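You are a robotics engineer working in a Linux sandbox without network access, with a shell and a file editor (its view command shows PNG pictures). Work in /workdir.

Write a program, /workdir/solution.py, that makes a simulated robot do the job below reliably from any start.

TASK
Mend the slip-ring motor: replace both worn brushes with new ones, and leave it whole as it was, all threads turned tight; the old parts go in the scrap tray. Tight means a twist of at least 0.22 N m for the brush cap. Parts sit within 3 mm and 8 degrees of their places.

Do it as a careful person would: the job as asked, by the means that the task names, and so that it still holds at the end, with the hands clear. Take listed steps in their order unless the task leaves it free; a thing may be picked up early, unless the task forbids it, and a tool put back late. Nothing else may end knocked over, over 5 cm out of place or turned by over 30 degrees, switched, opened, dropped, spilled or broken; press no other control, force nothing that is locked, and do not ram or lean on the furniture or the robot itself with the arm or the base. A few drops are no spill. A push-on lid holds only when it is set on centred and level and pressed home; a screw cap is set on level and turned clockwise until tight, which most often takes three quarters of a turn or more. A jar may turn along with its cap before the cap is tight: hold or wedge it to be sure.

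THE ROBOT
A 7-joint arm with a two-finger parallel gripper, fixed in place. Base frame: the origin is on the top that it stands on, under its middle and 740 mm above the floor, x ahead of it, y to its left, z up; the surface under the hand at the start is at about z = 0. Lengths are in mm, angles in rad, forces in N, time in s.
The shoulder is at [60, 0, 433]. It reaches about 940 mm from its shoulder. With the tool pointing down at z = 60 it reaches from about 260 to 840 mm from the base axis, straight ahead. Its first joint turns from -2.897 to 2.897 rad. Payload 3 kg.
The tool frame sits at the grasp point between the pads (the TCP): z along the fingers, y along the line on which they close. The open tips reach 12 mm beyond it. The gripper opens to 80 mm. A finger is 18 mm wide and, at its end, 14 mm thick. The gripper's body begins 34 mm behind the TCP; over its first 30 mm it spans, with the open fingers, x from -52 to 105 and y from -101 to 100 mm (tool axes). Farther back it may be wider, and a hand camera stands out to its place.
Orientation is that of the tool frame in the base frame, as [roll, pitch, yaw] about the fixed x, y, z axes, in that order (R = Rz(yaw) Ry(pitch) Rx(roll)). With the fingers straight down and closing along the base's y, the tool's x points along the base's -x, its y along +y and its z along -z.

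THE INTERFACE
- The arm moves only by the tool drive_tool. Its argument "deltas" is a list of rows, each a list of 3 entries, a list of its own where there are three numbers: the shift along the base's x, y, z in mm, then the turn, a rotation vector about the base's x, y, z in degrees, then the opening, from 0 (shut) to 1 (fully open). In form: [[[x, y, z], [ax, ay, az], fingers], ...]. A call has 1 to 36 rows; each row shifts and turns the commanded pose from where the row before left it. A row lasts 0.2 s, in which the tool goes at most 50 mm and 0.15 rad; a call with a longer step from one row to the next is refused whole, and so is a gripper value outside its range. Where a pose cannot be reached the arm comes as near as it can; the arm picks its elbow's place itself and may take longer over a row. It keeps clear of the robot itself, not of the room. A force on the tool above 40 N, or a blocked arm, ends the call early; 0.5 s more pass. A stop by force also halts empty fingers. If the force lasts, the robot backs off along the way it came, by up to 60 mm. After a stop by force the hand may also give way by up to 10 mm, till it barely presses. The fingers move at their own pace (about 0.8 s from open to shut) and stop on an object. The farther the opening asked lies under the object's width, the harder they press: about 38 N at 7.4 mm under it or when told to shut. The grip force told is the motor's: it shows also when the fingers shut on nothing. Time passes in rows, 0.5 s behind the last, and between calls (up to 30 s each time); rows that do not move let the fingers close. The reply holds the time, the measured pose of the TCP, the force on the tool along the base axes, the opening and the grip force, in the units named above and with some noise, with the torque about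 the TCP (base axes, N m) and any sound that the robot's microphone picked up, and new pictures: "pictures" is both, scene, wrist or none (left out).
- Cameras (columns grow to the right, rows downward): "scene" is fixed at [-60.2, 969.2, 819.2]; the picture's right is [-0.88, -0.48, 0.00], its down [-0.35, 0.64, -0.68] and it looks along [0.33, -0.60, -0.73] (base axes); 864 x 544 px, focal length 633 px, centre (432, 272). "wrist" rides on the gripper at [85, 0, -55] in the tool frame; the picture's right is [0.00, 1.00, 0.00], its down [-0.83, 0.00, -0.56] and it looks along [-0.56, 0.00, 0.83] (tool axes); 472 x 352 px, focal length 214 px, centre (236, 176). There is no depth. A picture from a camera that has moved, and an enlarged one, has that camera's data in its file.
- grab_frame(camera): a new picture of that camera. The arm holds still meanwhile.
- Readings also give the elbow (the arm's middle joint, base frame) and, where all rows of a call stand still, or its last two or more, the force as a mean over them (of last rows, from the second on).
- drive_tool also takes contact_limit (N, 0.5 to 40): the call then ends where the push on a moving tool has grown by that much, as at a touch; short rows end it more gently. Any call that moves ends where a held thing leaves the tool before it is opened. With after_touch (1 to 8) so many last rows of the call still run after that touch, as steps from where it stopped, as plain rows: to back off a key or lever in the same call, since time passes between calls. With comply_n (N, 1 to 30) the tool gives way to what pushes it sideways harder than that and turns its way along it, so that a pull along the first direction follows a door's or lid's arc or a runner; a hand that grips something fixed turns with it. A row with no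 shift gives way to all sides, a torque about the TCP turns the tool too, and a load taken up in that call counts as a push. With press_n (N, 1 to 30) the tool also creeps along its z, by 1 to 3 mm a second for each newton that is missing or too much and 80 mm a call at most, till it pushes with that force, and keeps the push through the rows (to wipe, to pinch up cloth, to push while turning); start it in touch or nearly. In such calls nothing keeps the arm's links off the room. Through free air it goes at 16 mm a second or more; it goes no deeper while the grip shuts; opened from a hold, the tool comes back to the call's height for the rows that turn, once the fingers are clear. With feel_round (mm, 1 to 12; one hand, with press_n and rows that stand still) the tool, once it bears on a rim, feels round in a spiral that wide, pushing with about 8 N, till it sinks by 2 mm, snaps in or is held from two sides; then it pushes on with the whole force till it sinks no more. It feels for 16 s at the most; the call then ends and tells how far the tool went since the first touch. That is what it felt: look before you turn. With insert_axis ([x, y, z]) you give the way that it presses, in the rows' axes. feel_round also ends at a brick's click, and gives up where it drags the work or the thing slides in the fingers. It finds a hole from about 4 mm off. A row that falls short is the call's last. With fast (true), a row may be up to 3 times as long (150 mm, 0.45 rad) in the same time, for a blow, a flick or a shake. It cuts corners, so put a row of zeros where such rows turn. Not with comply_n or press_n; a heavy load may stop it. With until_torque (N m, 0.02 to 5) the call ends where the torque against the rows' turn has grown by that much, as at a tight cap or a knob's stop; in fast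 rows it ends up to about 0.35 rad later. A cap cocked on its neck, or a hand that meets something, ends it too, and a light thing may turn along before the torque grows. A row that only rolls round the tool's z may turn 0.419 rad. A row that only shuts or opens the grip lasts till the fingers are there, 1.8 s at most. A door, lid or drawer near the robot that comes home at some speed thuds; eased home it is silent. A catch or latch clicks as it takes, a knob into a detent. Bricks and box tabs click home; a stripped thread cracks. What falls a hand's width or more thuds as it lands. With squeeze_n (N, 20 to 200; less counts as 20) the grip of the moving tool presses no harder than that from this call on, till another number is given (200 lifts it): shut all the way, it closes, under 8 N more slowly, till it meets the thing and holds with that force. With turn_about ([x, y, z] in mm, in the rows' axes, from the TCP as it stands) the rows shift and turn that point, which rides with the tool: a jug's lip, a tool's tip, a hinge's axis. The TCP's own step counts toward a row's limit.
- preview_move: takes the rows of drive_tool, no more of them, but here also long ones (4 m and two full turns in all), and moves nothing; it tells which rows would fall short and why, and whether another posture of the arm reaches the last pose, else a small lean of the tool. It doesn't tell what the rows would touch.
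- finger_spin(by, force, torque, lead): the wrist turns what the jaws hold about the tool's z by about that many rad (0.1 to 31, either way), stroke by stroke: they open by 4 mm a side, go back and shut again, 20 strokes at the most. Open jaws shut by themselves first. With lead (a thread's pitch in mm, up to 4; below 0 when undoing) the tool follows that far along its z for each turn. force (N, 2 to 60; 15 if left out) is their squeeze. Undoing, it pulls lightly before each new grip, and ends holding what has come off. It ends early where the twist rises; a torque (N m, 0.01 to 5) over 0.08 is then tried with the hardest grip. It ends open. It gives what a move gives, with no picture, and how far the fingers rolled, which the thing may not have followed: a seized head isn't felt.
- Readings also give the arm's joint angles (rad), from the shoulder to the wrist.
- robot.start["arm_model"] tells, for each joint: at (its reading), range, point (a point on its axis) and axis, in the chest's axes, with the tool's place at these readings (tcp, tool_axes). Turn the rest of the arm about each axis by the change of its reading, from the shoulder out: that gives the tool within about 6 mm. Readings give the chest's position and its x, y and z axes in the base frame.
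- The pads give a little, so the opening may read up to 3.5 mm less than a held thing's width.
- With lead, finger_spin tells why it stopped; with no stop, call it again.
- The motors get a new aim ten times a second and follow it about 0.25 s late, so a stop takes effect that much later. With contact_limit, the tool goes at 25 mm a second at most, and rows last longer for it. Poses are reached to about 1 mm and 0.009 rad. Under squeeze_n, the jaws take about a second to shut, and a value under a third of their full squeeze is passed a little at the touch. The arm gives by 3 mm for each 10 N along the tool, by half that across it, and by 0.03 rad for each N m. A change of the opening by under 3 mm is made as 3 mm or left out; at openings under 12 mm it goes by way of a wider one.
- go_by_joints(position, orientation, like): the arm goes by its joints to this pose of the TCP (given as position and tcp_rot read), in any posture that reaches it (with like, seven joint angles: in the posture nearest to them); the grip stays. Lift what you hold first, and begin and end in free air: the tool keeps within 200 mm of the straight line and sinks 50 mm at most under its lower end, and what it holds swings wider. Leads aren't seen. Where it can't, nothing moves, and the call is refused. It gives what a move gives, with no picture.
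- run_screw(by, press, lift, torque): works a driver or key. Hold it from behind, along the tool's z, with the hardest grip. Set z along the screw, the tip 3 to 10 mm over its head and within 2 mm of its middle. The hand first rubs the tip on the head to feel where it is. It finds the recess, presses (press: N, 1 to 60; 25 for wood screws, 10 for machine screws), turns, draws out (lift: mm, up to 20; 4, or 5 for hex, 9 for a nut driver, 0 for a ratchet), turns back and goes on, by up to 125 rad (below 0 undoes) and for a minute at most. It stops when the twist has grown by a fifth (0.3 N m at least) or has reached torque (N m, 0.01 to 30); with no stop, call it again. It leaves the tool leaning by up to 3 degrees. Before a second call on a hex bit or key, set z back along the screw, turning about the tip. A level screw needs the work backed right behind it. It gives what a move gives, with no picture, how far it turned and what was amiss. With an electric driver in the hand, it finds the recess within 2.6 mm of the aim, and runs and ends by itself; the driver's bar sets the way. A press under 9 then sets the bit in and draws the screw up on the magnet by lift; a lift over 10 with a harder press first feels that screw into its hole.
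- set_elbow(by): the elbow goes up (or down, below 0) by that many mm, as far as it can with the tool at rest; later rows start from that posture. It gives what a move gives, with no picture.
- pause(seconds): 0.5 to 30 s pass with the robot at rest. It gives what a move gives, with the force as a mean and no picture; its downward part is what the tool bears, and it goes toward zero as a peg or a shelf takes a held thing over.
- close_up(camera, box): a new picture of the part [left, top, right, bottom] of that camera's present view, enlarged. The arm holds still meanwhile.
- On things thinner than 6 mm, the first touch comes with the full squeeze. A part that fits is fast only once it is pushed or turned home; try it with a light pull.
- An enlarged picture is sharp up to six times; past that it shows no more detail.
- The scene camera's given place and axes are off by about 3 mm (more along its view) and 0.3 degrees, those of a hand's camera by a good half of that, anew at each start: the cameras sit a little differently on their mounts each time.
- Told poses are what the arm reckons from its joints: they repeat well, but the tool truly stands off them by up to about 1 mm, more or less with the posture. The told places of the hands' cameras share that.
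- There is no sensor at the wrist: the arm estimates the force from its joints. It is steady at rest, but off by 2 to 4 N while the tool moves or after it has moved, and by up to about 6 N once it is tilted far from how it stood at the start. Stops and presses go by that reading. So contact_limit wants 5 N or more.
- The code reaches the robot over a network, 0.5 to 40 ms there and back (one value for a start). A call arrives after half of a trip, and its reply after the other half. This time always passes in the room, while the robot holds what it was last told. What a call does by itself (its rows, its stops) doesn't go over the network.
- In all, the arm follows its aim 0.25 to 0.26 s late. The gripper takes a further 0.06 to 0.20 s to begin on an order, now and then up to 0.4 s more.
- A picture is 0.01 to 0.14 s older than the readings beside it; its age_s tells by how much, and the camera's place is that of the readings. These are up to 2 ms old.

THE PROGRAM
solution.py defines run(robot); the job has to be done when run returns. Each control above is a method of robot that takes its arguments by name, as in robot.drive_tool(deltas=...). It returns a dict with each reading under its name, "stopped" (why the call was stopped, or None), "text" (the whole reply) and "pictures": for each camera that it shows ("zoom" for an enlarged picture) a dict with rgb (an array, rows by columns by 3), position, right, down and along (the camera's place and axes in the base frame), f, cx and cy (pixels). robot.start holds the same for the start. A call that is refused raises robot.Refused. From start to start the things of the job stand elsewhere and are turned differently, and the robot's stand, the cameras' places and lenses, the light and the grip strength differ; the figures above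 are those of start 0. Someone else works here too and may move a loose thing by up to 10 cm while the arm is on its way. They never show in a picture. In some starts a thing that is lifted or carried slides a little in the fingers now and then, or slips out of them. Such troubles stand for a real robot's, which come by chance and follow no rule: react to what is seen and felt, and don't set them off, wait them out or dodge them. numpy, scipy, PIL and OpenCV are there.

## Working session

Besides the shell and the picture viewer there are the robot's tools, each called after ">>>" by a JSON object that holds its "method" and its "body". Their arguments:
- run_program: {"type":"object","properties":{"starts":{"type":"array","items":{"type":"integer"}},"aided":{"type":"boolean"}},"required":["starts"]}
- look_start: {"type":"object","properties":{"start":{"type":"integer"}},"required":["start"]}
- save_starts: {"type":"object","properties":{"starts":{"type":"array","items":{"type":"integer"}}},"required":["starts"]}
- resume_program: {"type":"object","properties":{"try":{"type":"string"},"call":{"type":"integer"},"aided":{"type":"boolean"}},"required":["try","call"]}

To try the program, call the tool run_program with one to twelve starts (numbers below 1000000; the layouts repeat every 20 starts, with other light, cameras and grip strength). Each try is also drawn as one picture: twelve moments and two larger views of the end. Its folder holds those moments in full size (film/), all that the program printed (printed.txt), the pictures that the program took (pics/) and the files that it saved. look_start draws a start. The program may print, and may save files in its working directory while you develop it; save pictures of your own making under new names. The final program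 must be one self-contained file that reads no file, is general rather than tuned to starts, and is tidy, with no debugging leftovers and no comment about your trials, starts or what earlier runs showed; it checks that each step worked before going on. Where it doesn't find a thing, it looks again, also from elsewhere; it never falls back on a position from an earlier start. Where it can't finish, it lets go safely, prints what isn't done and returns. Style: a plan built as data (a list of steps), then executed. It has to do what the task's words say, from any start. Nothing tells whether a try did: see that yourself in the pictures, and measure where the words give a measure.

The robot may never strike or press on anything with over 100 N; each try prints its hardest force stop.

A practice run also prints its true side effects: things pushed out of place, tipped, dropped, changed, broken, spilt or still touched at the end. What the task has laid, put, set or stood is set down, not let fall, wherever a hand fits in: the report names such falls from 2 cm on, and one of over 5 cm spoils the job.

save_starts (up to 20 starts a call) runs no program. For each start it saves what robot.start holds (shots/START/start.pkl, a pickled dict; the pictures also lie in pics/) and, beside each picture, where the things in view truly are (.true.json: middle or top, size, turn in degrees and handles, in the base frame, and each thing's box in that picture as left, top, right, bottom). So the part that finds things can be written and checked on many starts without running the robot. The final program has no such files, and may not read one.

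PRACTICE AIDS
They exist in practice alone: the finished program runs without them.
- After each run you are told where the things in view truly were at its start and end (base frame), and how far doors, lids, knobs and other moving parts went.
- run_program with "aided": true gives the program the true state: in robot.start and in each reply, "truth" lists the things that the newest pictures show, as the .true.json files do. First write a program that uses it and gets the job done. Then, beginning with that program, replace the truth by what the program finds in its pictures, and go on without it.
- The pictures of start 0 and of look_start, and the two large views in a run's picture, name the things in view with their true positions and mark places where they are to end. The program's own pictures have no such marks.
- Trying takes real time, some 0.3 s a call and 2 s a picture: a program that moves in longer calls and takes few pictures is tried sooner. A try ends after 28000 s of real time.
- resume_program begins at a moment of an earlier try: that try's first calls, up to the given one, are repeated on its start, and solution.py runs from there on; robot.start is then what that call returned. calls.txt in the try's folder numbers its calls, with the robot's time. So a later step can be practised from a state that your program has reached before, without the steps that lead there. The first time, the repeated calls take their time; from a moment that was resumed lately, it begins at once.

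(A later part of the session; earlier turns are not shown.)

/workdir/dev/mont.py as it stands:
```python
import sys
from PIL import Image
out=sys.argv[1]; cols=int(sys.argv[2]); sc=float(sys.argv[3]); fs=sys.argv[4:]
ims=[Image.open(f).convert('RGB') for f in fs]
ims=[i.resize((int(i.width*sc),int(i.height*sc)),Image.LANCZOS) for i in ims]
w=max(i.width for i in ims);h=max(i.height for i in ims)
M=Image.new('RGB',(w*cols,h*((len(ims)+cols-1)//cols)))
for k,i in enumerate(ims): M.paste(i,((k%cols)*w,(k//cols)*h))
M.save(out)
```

View /workdir/runs/005_start0/film.png

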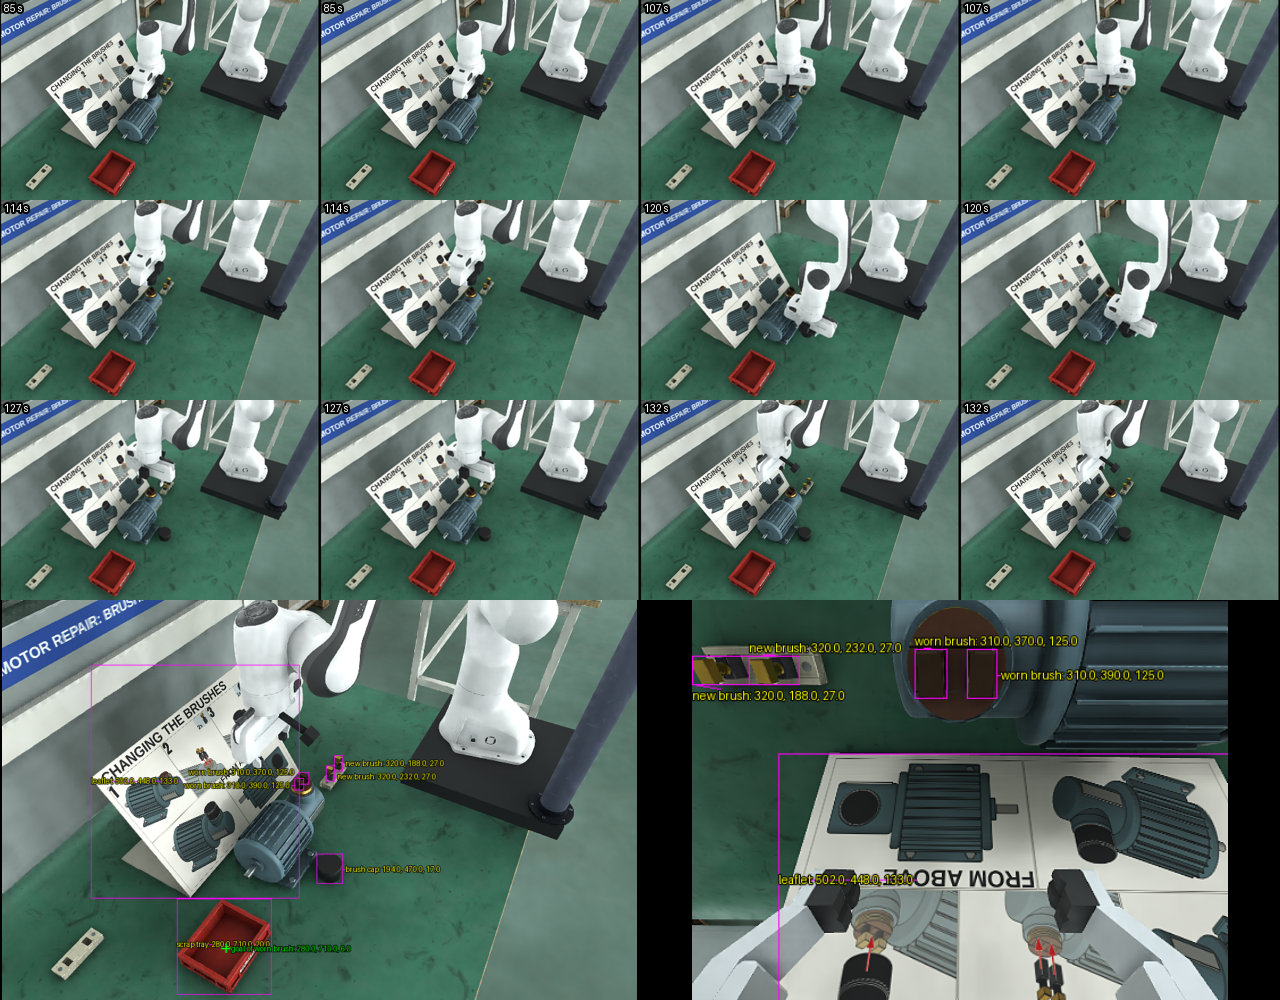

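View /workdir/pics/a.png

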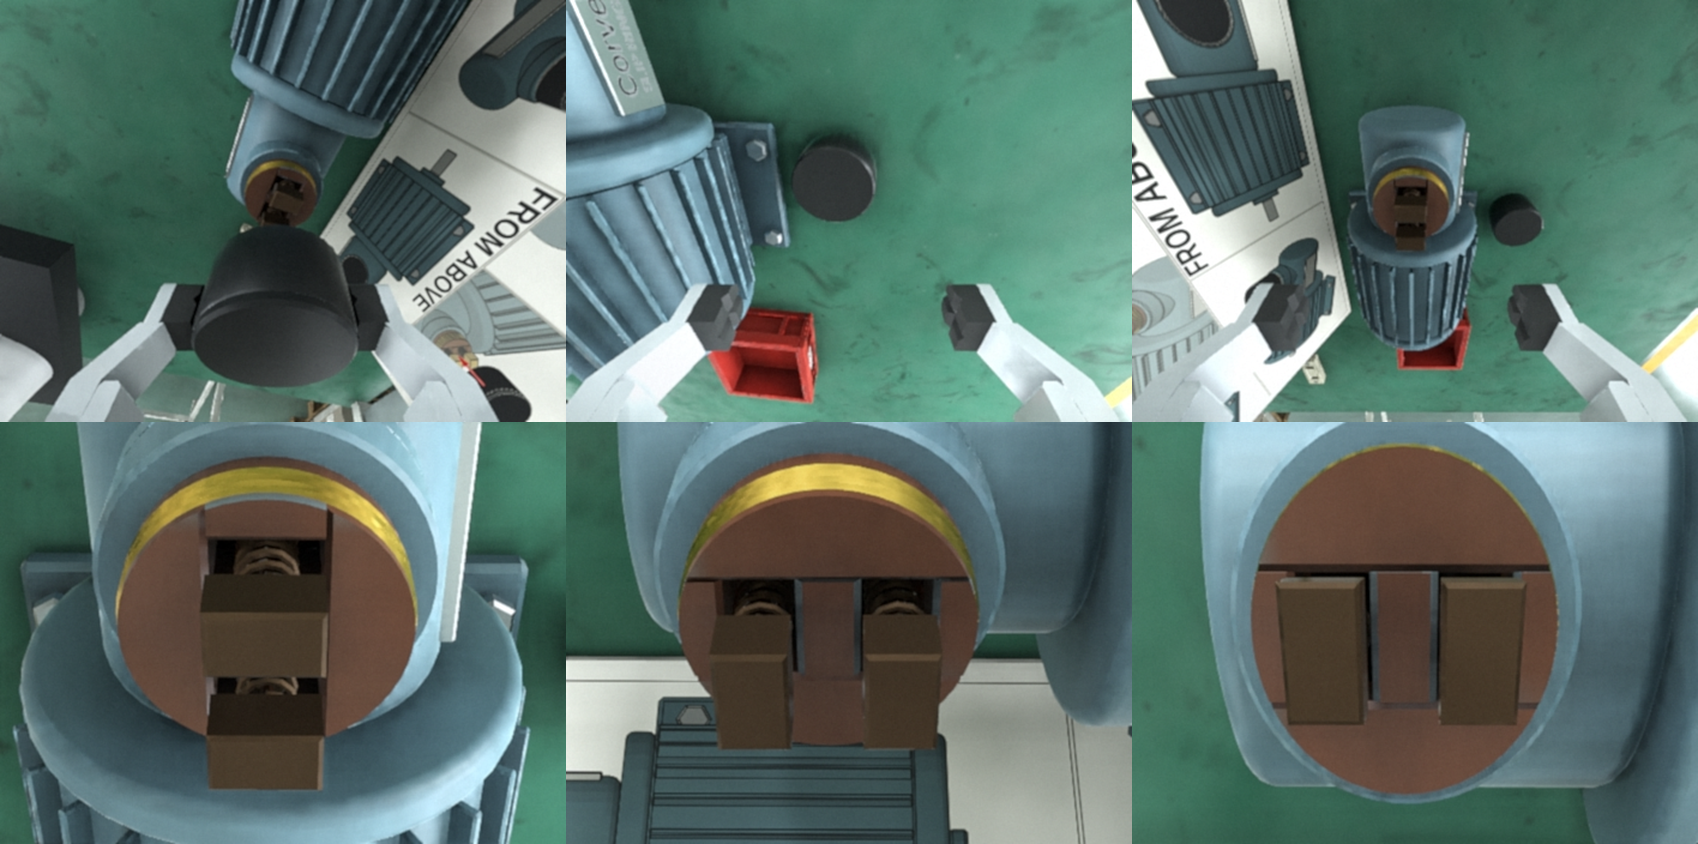

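```bash
cd /workdir; cat > dev/geo.py <<'EOF'
import numpy as np, pickle, cv2
from PIL import Image
def load(f):
    d=pickle.load(open(f,'rb')); return d['pic'] if 'pic' in d else d
def proj(p,X):
    d=np.asarray(X,float)-p['position']; z=d@p['along']
    return np.stack([p['cx']+p['f']*(d@p['right'])/z, p['cy']+p['f']*(d@p['down'])/z],-1)
def ray(p,uv):
    uv=np.asarray(uv,float)
    return p['along']+((uv[...,0:1]-p['cx'])*p['right']+(uv[...,1:2]-p['cy'])*p['down'])/p['f']
def onz(p,uv,z):
    r=ray(p,uv); t=(z-p['position'][2])/r[...,2:3]; return p['position']+t*r
def tri(ps,uvs):
    A=np.zeros((3,3));b=np.zeros(3)
    for p,uv in zip(ps,uvs):
        r=ray(p,uv); r=r/np.linalg.norm(r); M=np.eye(3)-np.outer(r,r); A+=M; b+=M@p['position']
    return np.linalg.solve(A,b)
def plane(p,o,ex,ey,half,res,grid=None):
    n=int(2*half/res); g=(np.arange(n)-n/2+.5)*res
    X=np.array(o,float)+g[None,:,None]*np.array(ex,float)+g[:,None,None]*np.array(ey,float)
    uv=(proj(p,X)-0.5).astype(np.float32)
    im=cv2.remap(p['rgb'],uv[...,0],uv[...,1],cv2.INTER_CUBIC)
    if grid:
        for k in np.arange(-(half//grid)*grid,half,grid):
            i=int(round(k/res+n/2))
            for j in np.arange(-(half//grid)*grid,half,grid):
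                jj=int(round(j/res+n/2))
                cv2.circle(im,(i,jj),2 if (k==0 and j==0) else 1,(255,0,0) if (k==0 or j==0) else (255,255,255),-1)
    return im
EOF
cat > dev/t1.py <<'EOF'
import sys; sys.path.insert(0,'dev')
from geo import *
d='runs/005_start0/'
rows=[]
for z in (132,148):
    rows.append(np.hstack([plane(load(d+n+'.pkl'),[310,380,z],[0,1,0],[1,0,0],30,0.12,5) for n in ('w1z','w2z','w3z')]))
Image.fromarray(np.vstack(rows)).save('pics/a.png')
Image.open(d+'s1.png').save('pics/b.png')
EOF
python3 dev/t1.py
```

```text
(no output)
```

View /workdir/pics/a.png

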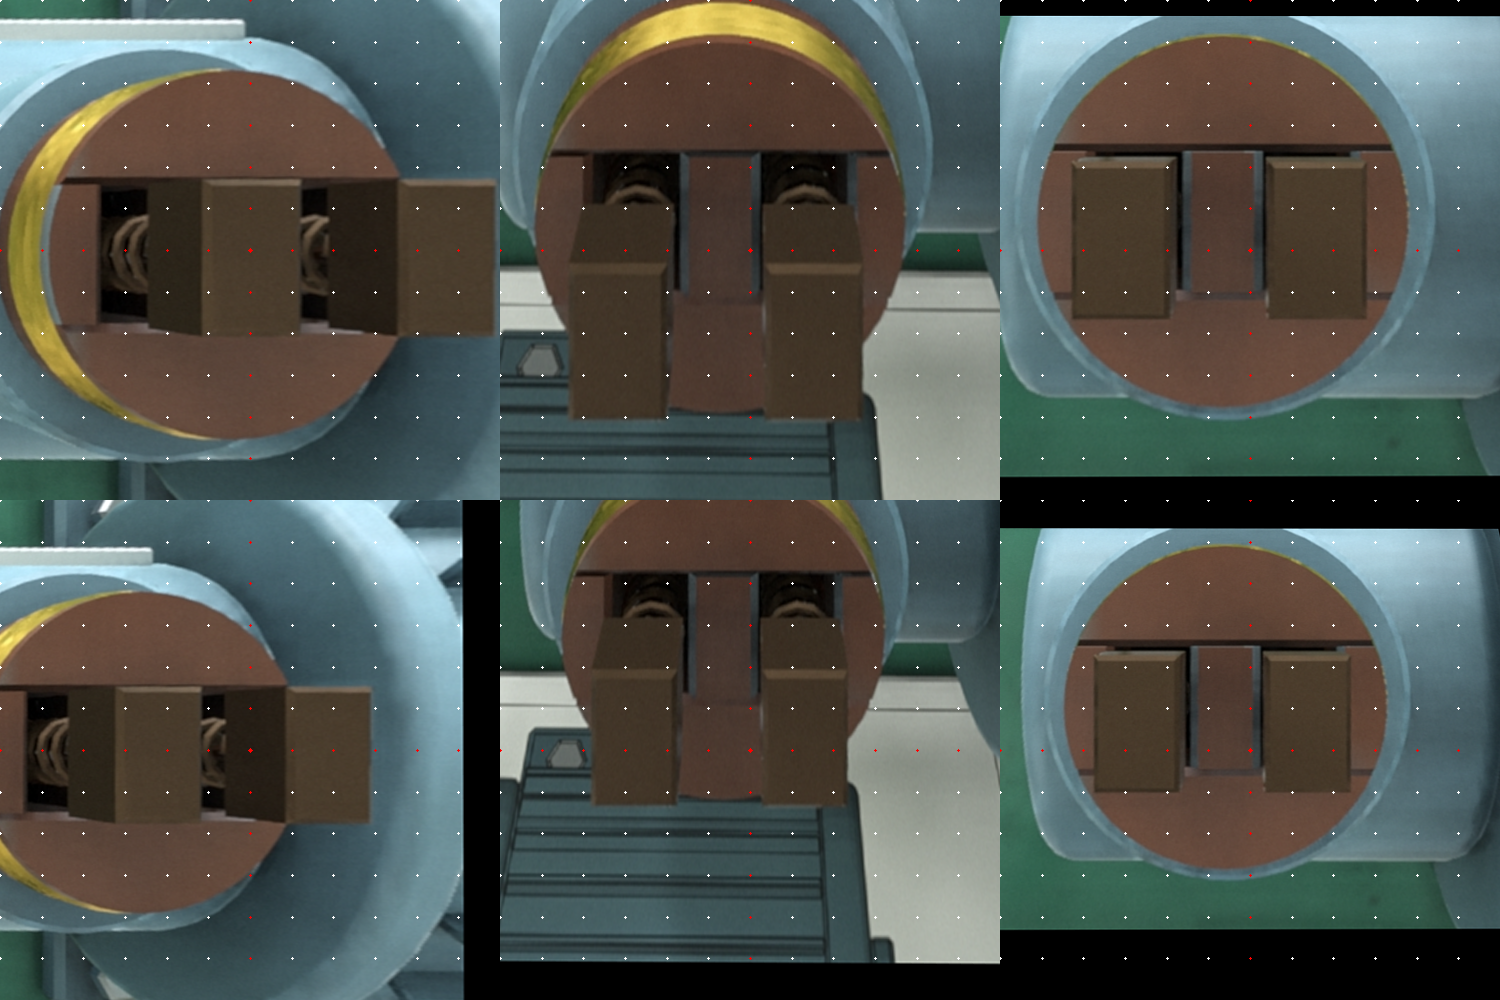

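View /workdir/pics/b.png

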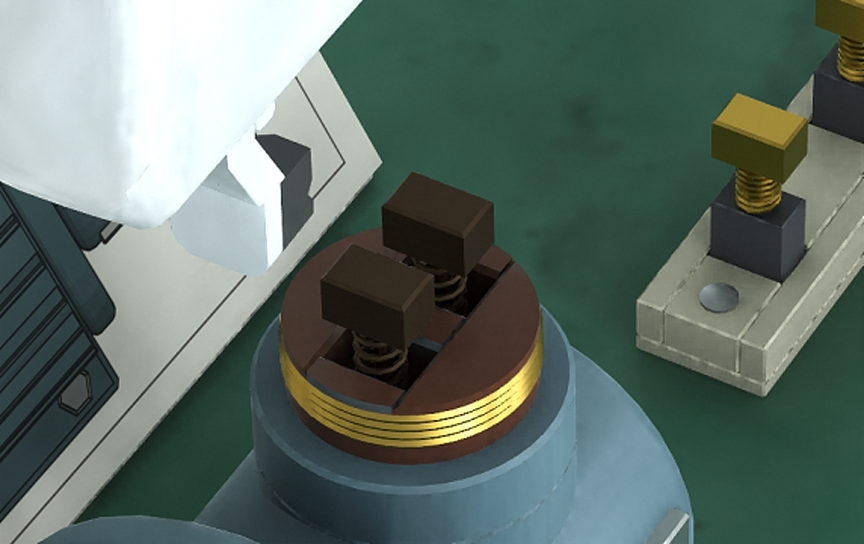

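```bash
cd /workdir; cat > dev/base.py <<'EOF'
import numpy as np
from scipy.spatial.transform import Rotation as Rot
from PIL import Image
import pickle

def down(yaw):
    """Tool pointing down, its x (the camera's side) at the heading yaw."""
    c, s = np.cos(yaw), np.sin(yaw)
    return np.array([[c, s, 0], [s, -c, 0], [0, 0, -1.0]])
Z3=[0,0,0]
class Arm:
    def __init__(s, robot):
        s.r = robot; s.last = robot.start; s.open = min(1,s.last['finger_gap']/80)
        if s.last['grip_force']>5: s.open=0
        s.sync()
    def sync(s): s.cp, s.cR = s.p, s.R
    @property
    def p(s): return np.array(s.last['position'], float)
    @property
    def R(s): return Rot.from_euler('xyz', s.last['tcp_rot']).as_matrix()
    def log(s, tag):
        l = s.last
        print(tag, 't', l['clock'], 'p', l['position'], 'e', np.round(s.p-s.cp,1).tolist(), np.round(Rot.from_matrix(s.R@s.cR.T).as_rotvec(),3).tolist(), 'F', l.get('mean force',l['contact_force']), 'M', l['moment'], 'gap', l['finger_gap'], l['grip_force'], 'q', np.round(l['joint angles'],2).tolist(), l['stopped'] or '', l.get('sound',''))
    def move(s, p=None, R=None, opening=None, step=40, turn=0.13, tag='move', still=0, **kw):
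        if opening is not None: s.open = opening
        p = s.cp if p is None else np.array(p,float); R = s.cR if R is None else R
        d = p - s.cp
        rv = Rot.from_matrix(R @ s.cR.T).as_rotvec()
        n = int(max(1, np.ceil(np.linalg.norm(d)/step), np.ceil(np.linalg.norm(rv)/turn)))
        rows = [[list(d/n), list(np.degrees(rv)/n), s.open]]*n + [[Z3,Z3,s.open]]*still
        s.cp, s.cR = p, R
        for i in range(0, len(rows), 36):
            s.last = s.r.drive_tool(deltas=rows[i:i+36], **kw)
            if s.last['stopped']: break
        s.log(tag)
        if s.last['stopped']: s.sync()
        return s.last['stopped']
    def grip(s, opening, **kw):
        s.open = opening
        s.last = s.r.drive_tool(deltas=[[Z3,Z3,opening]]*3, **kw)
        s.log('grip')
    def shot(s, name, cam='wrist', box=None):
        if box is None:
            r = s.r.grab_frame(camera=cam); p = r['pictures'][cam]
        else:
            r = s.r.close_up(camera=cam, box=box); p = r['pictures']['zoom']
        Image.fromarray(p['rgb']).save(name + '.png')
        pickle.dump(dict(pic=p, truth=r.get('truth'), pos=s.last['position'], rot=s.last['tcp_rot'], gap=s.last['finger_gap']), open(name + '.pkl', 'wb'))
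        return p
EOF
cat dev/base.py > solution.py; cat >> solution.py <<'EOF'

def run(robot):
    a = Arm(robot)
    C=np.array([310,380,0.]); Z=np.array([0,0,1.])
    a.move(C+Z*230, down(np.radians(140)))
    a.move(C+Z*141, step=20)
    a.move(still=3)
    a.move(still=3)
    a.grip(0, squeeze_n=40)
    yaw=140
    for i in range(10):
        yaw+=1.5
        a.move(None, down(np.radians(yaw)), still=2, tag=f'turn{yaw}')
    for k in range(5):
        y0=yaw
        while yaw<330:
            yaw=min(330,yaw+100)
            a.move(a.cp+Z*2*(yaw-y0)/360, down(np.radians(yaw)), turn=0.3, tag=f'turn{yaw}'); y0=yaw
        z=a.cp.copy()
        a.move(z+Z*3, step=1, still=2,tag='pull')
        if a.last['mean force'][2]>-4: break
        a.move(z, step=1)
        a.grip(66/80)
        for yaw in (230,130): a.move(None, down(np.radians(yaw)), turn=0.4, tag=f'back{yaw}')
        a.grip(0)
    a.move(C+Z*215, step=10)
    a.move(None, down(np.radians(200)),turn=0.3)
    a.move([80,460,215], down(np.pi))
    a.move([80,460,45])
    a.move([80,460,10], step=4, contact_limit=6)
    a.grip(1)
    a.move([80,460,100])
    a.shot('c0')
    a.move([80,460,220])
    a.move(C+Z*220, down(-np.pi/2))
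EOF
```

```text
(no output)
```

>>> {"method": "run_program", "body": {"starts": [0], "aided": true}}

```text
start 0: the program ran to its end; ended at 90 s after 60 calls; force stops 0; side effects: none; picture: runs/006_start0/film.png
truly, at the start (base frame, mm): new brush middle [320.0, 232.0, 27.0], turned -90.0 degrees; new brush middle [320.0, 188.0, 27.0], turned -90.0 degrees; brush cap middle [310.0, 380.0, 135.0], turned -90.0 degrees; scrap tray top [280.0, 710.0, 6.0], turned -90.0 degrees; leaflet middle [502.0, 448.0, 133.0], turned -91.0 degrees
truly, at the end (base frame, mm): new brush middle [320.0, 232.0, 27.0], turned -90.0 degrees; new brush middle [320.0, 188.0, 27.0], turned -90.0 degrees; brush cap middle [80.0, 461.0, 17.0], turned 32.0 degrees; worn brush middle [310.0, 390.0, 125.0], turned -90.0 degrees; worn brush middle [310.0, 370.0, 125.0], turned -90.0 degrees; scrap tray top [280.0, 710.0, 6.0], turned -90.0 degrees; leaflet middle [502.0, 448.0, 133.0], turned -91.0 degrees; scrap tray middle [280.0, 710.0, 20.0], turned -90.0 degrees
 67.8 p [309.7, 379.8, 146.0] e [-0.3, -0.2, 0.7] [-0.002, -0.001, 0.0] F [-0.17, -0.14, -0.13] M [-0.02, -0.06, -0.1] gap 53.0 37.6 q [1.02, 0.35, -0.03, 2.52, 0.03, 0.27, 1.84]  
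turn230 t 69.5 p [309.8, 380.4, 146.8] e [-0.2, 0.4, 0.9] [0.003, -0.0, 0.011] F [-1.0, 4.1, -0.5] M [-0.01, -0.08, -0.12] gap 53.0 38.6 q [0.59, 0.38, 0.33, 2.51, -0.41, 0.3, 0.4]  
turn330 t 71.3 p [309.1, 380.1, 147.2] e [-0.9, 0.1, 0.8] [-0.001, -0.002, 0.011] F [-0.9, 3.6, -0.5] M [0.05, -0.03, -0.11] gap 53.0 38.1 q [0.23, 0.46, 0.64, 2.48, -0.77, 0.39, -1.08]  
pull t 72.8 p [309.5, 379.5, 150.1] e [-0.5, -0.5, 0.7] [-0.001, -0.002, 0.006] F [-0.49, 0.58, -0.43] M [0.15, -0.12, 0.03] gap 53.0 37.8 q [0.22, 0.45, 0.65, 2.48, -0.76, 0.39, -1.09]  
move t 74.7 p [309.9, 379.6, 215.8] e [-0.1, -0.4, 0.8] [-0.001, -0.002, 0.004] F [-0.3, 0.2, -0.4] M [-0.02, -0.12, -0.1] gap 53.4 38.2 q [-0.0, 0.26, 0.93, 2.54, -0.45, 0.49, -1.31]  
move t 76.8 p [310.2, 379.7, 215.7] e [0.2, -0.3, 0.7] [0.002, -0.001, 0.011] F [0.0, 1.1, 0.2] M [-0.06, -0.05, -0.06] gap 53.4 37.8 q [0.4, 0.17, 0.56, 2.55, -0.21, 0.45, 0.78]  
move t 79.0 p [79.1, 459.7, 216.1] e [-0.9, -0.3, 1.1] [-0.004, 0.003, 0.007] F [-0.1, -0.1, -1.0] M [-0.1, -0.26, -0.07] gap 53.2 37.7 q [0.83, 0.2, 0.66, 2.53, -0.26, 0.47, 1.71]  
move t 80.6 p [79.3, 460.0, 45.8] e [-0.7, 0.0, 0.8] [-0.002, 0.001, 0.009] F [0.3, 0.6, -0.2] M [0.0, -0.06, -0.18] gap 53.2 38.2 q [1.4, 0.68, 0.06, 2.38, -0.38, 0.1, 1.81]  
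move t 82.7 p [79.4, 460.4, 23.4] e [-0.6, 0.4, 13.4] [0.002, 0.002, 0.007] F [0.2, 0.0, 0.3] M [0.04, -0.06, -0.07] gap 53.2 38.2 q [1.46, 0.74, 0.02, 2.35, -0.24, 0.04, 1.71] stopped in row 8: the force on the tool changed by as much as was asked; the commanded pose now lies on the row's line, as far along as the tool got 
grip t 84.2 p [80.3, 459.5, 23.5] e [0.9, -0.9, 0.1] [0.0, 0.0, 0.0] F [-0.08, 0.38, 0.45] M [-0.09, -0.13, -0.01] gap 80.1 0.0 q [1.46, 0.74, 0.02, 2.36, -0.24, 0.04, 1.7]  
move t 85.2 p [79.9, 459.3, 100.4] e [-0.1, -0.7, 0.4] [0.0, 0.0, 0.0] F [-0.9, 0.0, -0.2] M [0.05, -0.2, -0.1] gap 80.1 0.1 q [1.41, 0.5, 0.08, 2.47, -0.21, 0.18, 1.67]  
move t 86.4 p [79.8, 459.1, 220.1] e [-0.2, -0.9, 0.1] [0.0, 0.0, 0.0] F [0.6, -0.5, -0.3] M [0.14, -0.05, -0.1] gap 80.1 0.1 q [1.31, 0.14, 0.21, 2.54, -0.07, 0.46, 1.57]  
move t 89.6 p [310.0, 378.6, 219.7] e [0.0, -1.4, -0.3] [-0.002, -0.0, -0.002] F [-0.6, 0.9, -0.5] M [-0.13, -0.13, -0.06] gap 80.1 0.1 q [0.82, 0.13, 0.16, 2.56, -0.05, 0.46, -0.54]
```

```bash
cd /workdir; d=$(ls -d runs/* | tail -1); echo $d; cut -c1-175 $d/printed.txt | head -42
```

```text
runs/006_start0
move t 1.7 p [309.9, 379.8, 230.5] e [-0.1, -0.2, 0.5] [-0.006, 0.002, -0.0] F [0.4, -0.4, 0.6] M [0.03, -0.16, 0.01] gap 80.1 0.1 q [0.82, 0.11, 0.16, 2.55, -0.04, 0.49, 1.71
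move t 3.3 p [309.3, 379.5, 140.7] e [-0.7, -0.5, -0.3] [-0.004, 0.004, 0.002] F [0.7, -0.2, 0.5] M [0.06, -0.06, -0.09] gap 80.1 0.1 q [0.86, 0.37, 0.1, 2.52, -0.14, 0.26, 1.
move t 4.6 p [309.7, 379.5, 141.1] e [-0.3, -0.5, 0.1] [-0.003, 0.002, 0.004] F [0.65, -0.39, 0.6] M [0.05, -0.04, -0.06] gap 80.1 0.0 q [0.86, 0.37, 0.1, 2.52, -0.14, 0.26, 1
move t 5.9 p [309.7, 379.5, 141.1] e [-0.3, -0.5, 0.1] [-0.004, 0.003, 0.004] F [0.6, -0.38, 0.61] M [0.06, -0.04, -0.07] gap 80.1 0.1 q [0.86, 0.37, 0.1, 2.52, -0.14, 0.26, 1
grip t 7.5 p [309.8, 379.7, 141.1] e [-0.2, -0.3, 0.1] [-0.003, 0.002, 0.004] F [0.6, -0.24, 0.87] M [0.39, -0.06, 0.0] gap 53.0 38.1 q [0.86, 0.37, 0.1, 2.52, -0.14, 0.26, 1.
turn141.5 t 8.6 p [309.8, 379.7, 141.1] e [-0.2, -0.3, 0.1] [-0.003, 0.002, -0.004] F [0.29, -0.44, 1.03] M [-0.32, -0.11, -0.18] gap 53.0 37.7 q [0.86, 0.37, 0.1, 2.52, -0.14
turn143.0 t 9.7 p [309.8, 379.7, 141.1] e [-0.2, -0.3, 0.1] [-0.003, 0.002, -0.002] F [0.21, -0.69, 1.08] M [-0.19, -0.23, 0.0] gap 53.0 38.2 q [0.85, 0.37, 0.11, 2.52, -0.15,
turn144.5 t 10.8 p [310.0, 379.7, 141.2] e [0.0, -0.3, 0.2] [-0.003, 0.002, 0.002] F [0.38, -0.19, 0.92] M [0.34, -0.15, 0.05] gap 53.0 37.8 q [0.84, 0.37, 0.12, 2.52, -0.16, 
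turn146.0 t 12.0 p [310.0, 379.7, 141.2] e [0.0, -0.3, 0.2] [-0.003, 0.002, -0.001] F [0.78, -0.2, 0.53] M [0.0, -0.05, 0.03] gap 53.0 37.8 q [0.84, 0.37, 0.12, 2.52, -0.16, 0
turn147.5 t 13.1 p [310.0, 379.8, 141.2] e [0.0, -0.2, 0.2] [-0.003, 0.002, -0.001] F [0.59, -0.12, 0.6] M [-0.06, 0.03, 0.07] gap 53.0 38.0 q [0.83, 0.37, 0.12, 2.52, -0.17, 
turn149.0 t 14.2 p [310.0, 379.8, 141.2] e [0.0, -0.2, 0.2] [-0.003, 0.002, 0.003] F [0.42, -0.07, 0.39] M [0.05, -0.2, 0.07] gap 53.0 37.8 q [0.83, 0.37, 0.13, 2.52, -0.18, 0
turn150.5 t 15.4 p [310.0, 379.8, 141.3] e [0.0, -0.2, 0.3] [-0.003, 0.002, 0.003] F [0.3, 0.08, 0.33] M [-0.27, -0.15, 0.03] gap 53.0 37.6 q [0.82, 0.37, 0.13, 2.52, -0.18, 0
turn152.0 t 16.5 p [310.0, 379.8, 141.3] e [0.0, -0.2, 0.3] [-0.003, 0.002, 0.0] F [0.03, 0.3, 0.45] M [-0.09, -0.04, -0.02] gap 53.0 37.7 q [0.82, 0.37, 0.14, 2.52, -0.19, 0.
turn153.5 t 17.6 p [310.0, 379.8, 141.3] e [0.0, -0.2, 0.3] [-0.003, 0.002, 0.004] F [0.04, 0.37, 0.14] M [0.33, 0.04, 0.11] gap 53.0 37.9 q [0.81, 0.37, 0.14, 2.52, -0.2, 0.2
turn155.0 t 18.8 p [310.0, 379.8, 141.3] e [0.0, -0.2, 0.3] [-0.003, 0.002, 0.002] F [-0.18, 0.4, -0.09] M [0.27, 0.06, -0.07] gap 53.0 37.8 q [0.8, 0.37, 0.15, 2.52, -0.2, 0.
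turn255.0 t 20.5 p [309.7, 380.8, 141.7] e [-0.3, 0.8, 0.1] [-0.0, -0.002, 0.009] F [-2.0, 2.9, -1.1] M [-0.22, -0.08, 0.1] gap 53.0 38.4 q [0.43, 0.42, 0.45, 2.49, -0.6, 0.32
turn330 t 22.0 p [308.9, 380.5, 142.3] e [-1.1, 0.5, 0.3] [0.001, -0.001, 0.009] F [-1.8, 3.1, -0.4] M [0.02, -0.05, 0.05] gap 53.0 37.9 q [0.18, 0.5, 0.68, 2.46, -0.86, 0.41,
pull t 23.5 p [308.9, 380.5, 142.3] e [-1.1, 0.5, -2.7] [0.004, -0.0, 0.009] F [-0.14, 5.61, -9.98] M [0.16, -0.06, 0.11] gap 53.0 37.9 q [0.18, 0.5, 0.68, 2.46, -0.85, 0.41, 
move t 24.7 p [309.0, 380.5, 142.3] e [-1.0, 0.5, 0.3] [0.004, -0.0, 0.007] F [-1.6, 4.1, -0.4] M [0.06, -0.07, 0.1] gap 53.0 38.1 q [0.18, 0.5, 0.68, 2.46, -0.85, 0.41, -1.02
grip t 26.0 p [309.3, 379.7, 142.3] e [-0.7, -0.3, 0.3] [0.002, 0.001, -0.001] F [-0.57, 0.49, -0.77] M [-0.04, -0.1, -0.02] gap 66.1 0.1 q [0.18, 0.5, 0.68, 2.46, -0.85, 0.4,
back230 t 27.5 p [309.6, 379.5, 142.8] e [-0.4, -0.5, 0.8] [-0.002, -0.003, -0.007] F [0.3, 0.1, 0.0] M [-0.03, 0.07, -0.16] gap 66.1 0.0 q [0.55, 0.39, 0.36, 2.5, -0.49, 0.3,
back130 t 29.1 p [310.1, 379.6, 142.3] e [0.1, -0.4, 0.3] [0.003, 0.004, -0.002] F [0.1, -0.5, 0.0] M [0.09, -0.07, -0.09] gap 66.1 0.2 q [0.95, 0.36, 0.03, 2.52, -0.02, 0.26,
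grip t 30.6 p [309.9, 379.7, 142.3] e [-0.1, -0.3, 0.3] [0.003, 0.004, 0.0] F [0.31, -0.56, 0.41] M [-0.17, -0.02, -0.1] gap 53.0 37.9 q [0.95, 0.36, 0.03, 2.52, -0.02, 0.26, 
turn230 t 32.3 p [309.8, 380.6, 142.9] e [-0.2, 0.6, 0.4] [-0.004, 0.003, 0.007] F [-0.5, 2.4, 0.4] M [0.04, 0.03, -0.12] gap 53.0 37.8 q [0.57, 0.39, 0.34, 2.5, -0.44, 0.3, 0
turn330 t 34.0 p [309.2, 380.4, 143.4] e [-0.8, 0.4, 0.3] [-0.001, -0.004, 0.007] F [-1.2, 3.9, 0.4] M [-0.2, -0.07, -0.09] gap 53.0 38.1 q [0.22, 0.48, 0.64, 2.47, -0.81, 0.3
pull t 35.6 p [309.2, 380.4, 143.4] e [-0.8, 0.4, -2.7] [-0.001, -0.004, 0.007] F [0.62, 6.62, -8.76] M [0.07, -0.04, -0.1] gap 53.0 37.5 q [0.22, 0.48, 0.64, 2.47, -0.81, 0.3
move t 36.7 p [309.2, 380.4, 143.4] e [-0.8, 0.4, 0.3] [-0.001, -0.004, 0.006] F [-0.7, 4.4, -0.5] M [-0.31, -0.16, -0.06] gap 53.0 37.7 q [0.22, 0.48, 0.64, 2.47, -0.81, 0.39
grip t 38.6 p [309.2, 380.4, 143.4] e [-0.8, 0.4, 0.3] [-0.001, -0.004, 0.007] F [0.03, 0.31, -0.1] M [-0.02, -0.03, -0.1] gap 66.1 0.0 q [0.22, 0.48, 0.64, 2.47, -0.81, 0.39,
back230 t 40.2 p [310.3, 379.4, 143.2] e [0.3, -0.6, 0.1] [0.002, 0.003, -0.003] F [0.0, 0.4, 0.7] M [-0.07, -0.05, -0.08] gap 66.1 0.0 q [0.58, 0.39, 0.33, 2.51, -0.43, 0.29,
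back130 t 41.7 p [309.6, 379.3, 143.8] e [-0.4, -0.7, 0.7] [0.002, 0.004, -0.007] F [0.5, 0.1, 1.0] M [-0.01, -0.01, -0.12] gap 66.1 0.2 q [0.98, 0.36, 0.0, 2.52, 0.01, 0.26, 
grip t 43.2 p [309.6, 379.7, 143.8] e [-0.4, -0.3, 0.7] [0.003, 0.002, 0.0] F [0.73, 0.31, 1.0] M [0.29, -0.06, -0.13] gap 53.0 37.6 q [0.98, 0.36, 0.0, 2.52, 0.0, 0.26, 1.86]
turn230 t 45.0 p [309.7, 380.5, 144.4] e [-0.3, 0.5, 0.8] [-0.002, 0.002, 0.013] F [-0.2, 4.0, 0.8] M [-0.13, -0.08, -0.1] gap 53.0 37.9 q [0.59, 0.38, 0.32, 2.5, -0.41, 0.3, 
turn330 t 46.7 p [309.2, 380.3, 145.1] e [-0.8, 0.3, 0.9] [0.0, -0.003, 0.013] F [0.0, 3.4, -1.6] M [0.01, -0.04, -0.1] gap 53.0 38.6 q [0.24, 0.47, 0.63, 2.47, -0.78, 0.39, -
pull t 48.2 p [309.2, 380.3, 145.1] e [-0.8, 0.3, -2.1] [0.0, -0.003, 0.011] F [1.63, 6.13, -10.62] M [0.05, -0.11, -0.09] gap 53.0 37.8 q [0.24, 0.47, 0.63, 2.47, -0.78, 0.39
move t 49.4 p [309.2, 380.3, 145.1] e [-0.8, 0.3, 0.9] [0.0, -0.003, 0.011] F [0.1, 3.5, -1.6] M [0.01, -0.04, -0.12] gap 53.0 37.8 q [0.24, 0.47, 0.63, 2.47, -0.78, 0.39, -1.
grip t 50.7 p [309.8, 379.3, 144.8] e [-0.2, -0.7, 0.6] [0.001, -0.002, 0.002] F [0.94, 0.62, -1.17] M [0.04, 0.02, -0.01] gap 66.0 0.1 q [0.24, 0.46, 0.62, 2.47, -0.78, 0.38,
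back230 t 52.2 p [309.9, 379.9, 144.5] e [-0.1, -0.1, 0.3] [-0.004, -0.001, -0.005] F [0.4, 0.1, 0.5] M [-0.16, 0.03, -0.04] gap 66.0 0.1 q [0.61, 0.38, 0.31, 2.51, -0.41, 0.3
back130 t 54.0 p [310.1, 379.5, 144.4] e [0.1, -0.5, 0.2] [-0.001, 0.001, 0.002] F [0.0, -0.4, 0.4] M [0.01, -0.16, -0.14] gap 66.0 0.1 q [1.0, 0.35, -0.01, 2.52, 0.02, 0.27, 
grip t 55.9 p [309.8, 379.9, 144.5] e [-0.2, -0.1, 0.3] [-0.001, 0.004, 0.003] F [-0.18, 0.03, 0.39] M [-0.04, -0.19, -0.09] gap 53.0 37.4 q [1.0, 0.35, -0.01, 2.52, 0.02, 0.2
turn230 t 57.6 p [309.8, 380.4, 145.0] e [-0.2, 0.4, 0.3] [-0.003, 0.0, 0.01] F [-0.6, 3.7, -0.1] M [-0.08, -0.16, -0.06] gap 53.0 37.9 q [0.61, 0.38, 0.3, 2.51, -0.39, 0.3, 0
turn330 t 59.3 p [309.2, 380.3, 145.8] e [-0.8, 0.3, 0.5] [0.001, -0.001, 0.013] F [-1.1, 3.3, -0.9] M [0.03, -0.06, -0.02] gap 53.0 38.7 q [0.25, 0.46, 0.62, 2.48, -0.76, 0.3
pull t 60.9 p [309.2, 380.2, 145.8] e [-0.8, 0.2, -2.5] [0.001, -0.001, 0.013] F [0.64, 5.97, -10.07] M [0.08, -0.11, -0.02] gap 53.0 38.1 q [0.25, 0.46, 0.62, 2.48, -0.76, 0.
```

```bash
cd /workdir; cat dev/base.py > solution.py; cat >> solution.py <<'EOF'

def run(robot):
    a = Arm(robot)
    C=np.array([310,380,0.]); Z=np.array([0,0,1.]); U=np.array([0,1.,0]); R=down(-np.pi/2)
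    zb=[166,150,306,310]
    for k,s in enumerate((-10,10)):
        P=C+U*s
        a.move(P+Z*190,R,opening=30/80)
        a.move(P+Z*147,step=15,still=2)
        a.shot(f'g{k}',box=zb)
        a.grip(0,squeeze_n=30)
        a.move(P+Z*200,step=5,contact_limit=30)
        a.shot(f'l{k}',box=zb)
        T=np.array([280+(k-.5)*40,710,0])
        a.move(P+Z*230)
        a.move(T+Z*230)
        a.move(T+Z*65)
        a.move(T+Z*40,step=4,contact_limit=6)
        a.grip(30/80)
        a.move(T+Z*230)
    a.shot('tray')
    a.move(C+Z*230)
    a.move(C+Z*180,still=2)
    a.shot('e0',box=[176,140,296,230])
    a.move(C+Z*180+U*70,still=2)
    a.shot('e1',box=[156,0,316,120])
    a.shot('e2','scene',[375, 215, 445, 275])
    a.move(C+Z*230)
    N=np.array([320,232,0])
    a.move(N+Z*230)
    a.move(N+Z*49,step=25,still=2)
    a.shot(f'gn',box=zb)
    a.grip(0)
    a.move(N+Z*80,step=5,contact_limit=30)
    a.move(N+Z*230)
    a.shot(f'ln',box=zb)
    P=C+U*10
    a.move(P+Z*230)
    a.move(P+Z*182,still=2)
    a.shot(f'hov',box=[176,140,296,290])
    a.shot('hovs','scene',[375, 205, 445, 275])
EOF
```

```text
(no output)
```

>>> {"method": "resume_program", "body": {"try": "006_start0", "call": 60, "aided": true}}

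```text
start 0: the program ran to its end; ended at 144 s after 43 calls; force stops 0; side effects: brush new1 is still touched; picture: runs/007_start0/film.png
truly, at the start (base frame, mm): new brush middle [320.0, 232.0, 27.0], turned -90.0 degrees; new brush middle [320.0, 188.0, 27.0], turned -90.0 degrees; brush cap middle [310.0, 380.0, 135.0], turned -90.0 degrees; scrap tray top [280.0, 710.0, 6.0], turned -90.0 degrees; leaflet middle [502.0, 448.0, 133.0], turned -91.0 degrees
truly, at the end (base frame, mm): new brush middle [309.0, 390.0, 160.0], turned -90.0 degrees; brush cap middle [80.0, 461.0, 17.0], turned 32.0 degrees; worn brush middle [301.0, 711.0, 29.0], turned -90.0 degrees; worn brush middle [257.0, 711.0, 29.0], turned -89.0 degrees; scrap tray top [276.0, 710.0, 6.0], turned -90.0 degrees; leaflet middle [502.0, 448.0, 133.0], turned -91.0 degrees; scrap tray middle [276.0, 710.0, 20.0], turned -90.0 degrees
 the force on the tool changed by as much as was asked; the commanded pose now lies on the row's line, as far along as the tool got 
grip t 122.4 p [299.7, 709.2, 52.9] e [-1.0, -0.5, 0.1] [0.0, 0.0, 0.0] F [-0.37, -0.54, 0.67] M [0.13, -0.18, 0.04] gap 30.3 0.0 q [1.11, 1.24, 0.2, 1.1, -0.26, 0.83, -0.21]  
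move t 124.7 p [300.5, 710.2, 229.5] e [0.5, 0.2, -0.5] [0.0, 0.0, 0.0] F [0.2, 0.0, -0.6] M [-0.02, -0.13, -0.04] gap 30.3 0.0 q [1.07, 0.88, 0.25, 1.27, -0.23, 1.02, -0.22]  
move t 127.9 p [309.6, 379.3, 230.0] e [-0.4, -0.7, 0.0] [-0.0, -0.002, 0.0] F [-1.0, 0.3, 0.4] M [-0.05, -0.17, -0.06] gap 30.3 0.1 q [0.67, 0.11, 0.31, 2.56, -0.08, 0.48, -0.52]  
move t 129.2 p [309.4, 379.4, 179.4] e [-0.6, -0.6, -0.6] [0.0, 0.0, 0.0] F [-0.76, 0.92, -0.47] M [-0.18, -0.21, 0.01] gap 30.3 0.0 q [0.7, 0.26, 0.26, 2.54, -0.2, 0.36, -0.44]  
move t 130.7 p [309.2, 449.0, 179.4] e [-0.8, -1.0, -0.6] [0.0, 0.0, 0.0] F [0.21, 0.01, 0.51] M [0.05, -0.1, 0.0] gap 30.3 0.0 q [0.81, 0.37, 0.23, 2.34, -0.2, 0.45, -0.37]  
move t 132.2 p [309.7, 379.7, 229.7] e [-0.3, -0.3, -0.3] [0.001, -0.002, 0.0] F [0.7, -0.9, -0.5] M [0.2, -0.01, -0.13] gap 30.3 0.1 q [0.7, 0.11, 0.28, 2.56, -0.07, 0.48, -0.53]  
move t 133.5 p [319.8, 231.3, 229.8] e [-0.2, -0.7, -0.2] [0.003, -0.002, -0.0] F [0.0, 0.7, -0.2] M [-0.11, -0.05, -0.13] gap 30.3 0.1 q [0.58, -0.16, 0.17, 2.89, 0.07, 0.4, -0.89]  
move t 136.0 p [319.0, 231.4, 48.9] e [-1.0, -0.6, -0.1] [-0.001, -0.001, 0.0] F [1.0, 0.35, 0.04] M [-0.11, -0.05, -0.11] gap 30.3 0.2 q [0.76, 0.6, -0.08, 2.72, -0.25, -0.18, -0.64]  
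grip t 137.9 p [319.1, 231.5, 49.0] e [-0.9, -0.5, 0.0] [-0.001, -0.002, 0.0] F [0.73, 0.2, 0.16] M [0.05, 0.0, -0.1] gap 15.5 23.7 q [0.76, 0.6, -0.08, 2.72, -0.25, -0.18, -0.64]  
move t 139.8 p [319.5, 231.4, 79.5] e [-0.5, -0.6, -0.5] [-0.001, -0.002, 0.0] F [0.4, 0.2, -1.1] M [0.09, -0.02, 0.04] gap 15.5 23.7 q [0.73, 0.48, -0.06, 2.76, -0.26, -0.1, -0.64]  
move t 141.1 p [319.2, 231.2, 229.5] e [-0.8, -0.8, -0.5] [-0.002, -0.001, 0.0] F [-0.4, 0.6, -0.6] M [-0.14, -0.07, -0.02] gap 15.5 23.7 q [0.47, -0.16, 0.29, 2.89, 0.11, 0.4, -0.92]  
move t 142.6 p [309.3, 389.9, 230.0] e [-0.7, -0.1, 0.0] [-0.001, -0.002, 0.0] F [-0.2, 0.2, -0.5] M [-0.01, -0.21, 0.05] gap 15.5 23.8 q [0.56, 0.14, 0.42, 2.52, -0.12, 0.5, -0.48]  
move t 143.9 p [308.9, 389.4, 181.5] e [-1.1, -0.6, -0.5] [-0.001, -0.002, 0.0] F [-0.34, 0.65, -0.36] M [-0.04, -0.2, -0.05] gap 15.5 23.6 q [0.66, 0.27, 0.3, 2.52, -0.23, 0.38, -0.4]
```

```bash
cd /workdir; d=$(ls -d runs/* | tail -1); echo $d; cut -c1-150 $d/printed.txt | head -9;  python3 dev/mont.py pics/a.png 3 1.2 $d/g0.png $d/l0.png $d/e0.png $d/e1.png $d/gn.png $d/ln.png $d/hov.png $d/tray.png; python3 dev/mont.py pics/b.png 2 0.9 $d/e2.png $d/hovs.png
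```

```text
runs/007_start0
move t 90.8 p [310.0, 370.3, 189.9] e [0.0, 0.3, -0.1] [0.007, -0.004, -0.001] F [-0.2, -0.2, 0.1] M [0.02, -0.08, -0.06] gap 30.3 0.1 q [0.81, 0.2, 0
move t 92.3 p [310.2, 370.0, 147.4] e [0.2, 0.0, 0.4] [0.005, -0.002, -0.002] F [0.45, 0.89, 0.72] M [-0.11, -0.01, -0.08] gap 30.3 0.2 q [0.83, 0.34,
grip t 94.2 p [310.3, 370.0, 147.5] e [0.3, 0.0, 0.5] [0.005, -0.002, -0.002] F [0.37, 0.67, 0.73] M [-0.12, -0.01, -0.08] gap 15.5 24.4 q [0.83, 0.34
move t 96.9 p [309.6, 369.6, 200.0] e [-0.4, -0.4, 0.0] [0.005, -0.002, -0.002] F [-0.2, 0.3, -0.2] M [0.13, -0.08, -0.02] gap 15.5 23.7 q [0.79, 0.17
move t 97.7 p [310.0, 369.9, 229.7] e [0.0, -0.1, -0.3] [0.004, -0.002, -0.002] F [0.7, -0.1, 0.1] M [-0.06, -0.05, -0.05] gap 15.5 23.6 q [0.78, 0.09
move t 100.1 p [259.8, 710.4, 230.4] e [-0.2, 0.4, 0.4] [0.005, -0.002, -0.002] F [0.1, -1.0, 0.8] M [0.19, -0.2, -0.02] gap 15.5 24.1 q [1.15, 0.83, 
move t 101.6 p [259.7, 710.8, 66.0] e [-0.3, 0.8, 1.0] [0.007, -0.004, -0.002] F [0.1, -0.3, 0.1] M [0.01, -0.12, 0.11] gap 15.5 24.1 q [1.18, 1.15, 0
move t 103.4 p [259.9, 711.0, 51.5] e [-0.1, 1.0, 11.5] [0.005, -0.002, -0.002] F [0.2, 0.7, 0.0] M [-0.13, 0.03, -0.11] gap 15.5 23.8 q [1.18, 1.19, 
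grip t 104.7 p [259.2, 710.4, 51.2] e [-0.7, -0.6, -0.3] [0.0, 0.0, 0.0] F [0.6, 0.87, -0.66] M [-0.12, -0.02, -0.02] gap 30.4 0.0 q [1.18, 1.19, 0.17
```

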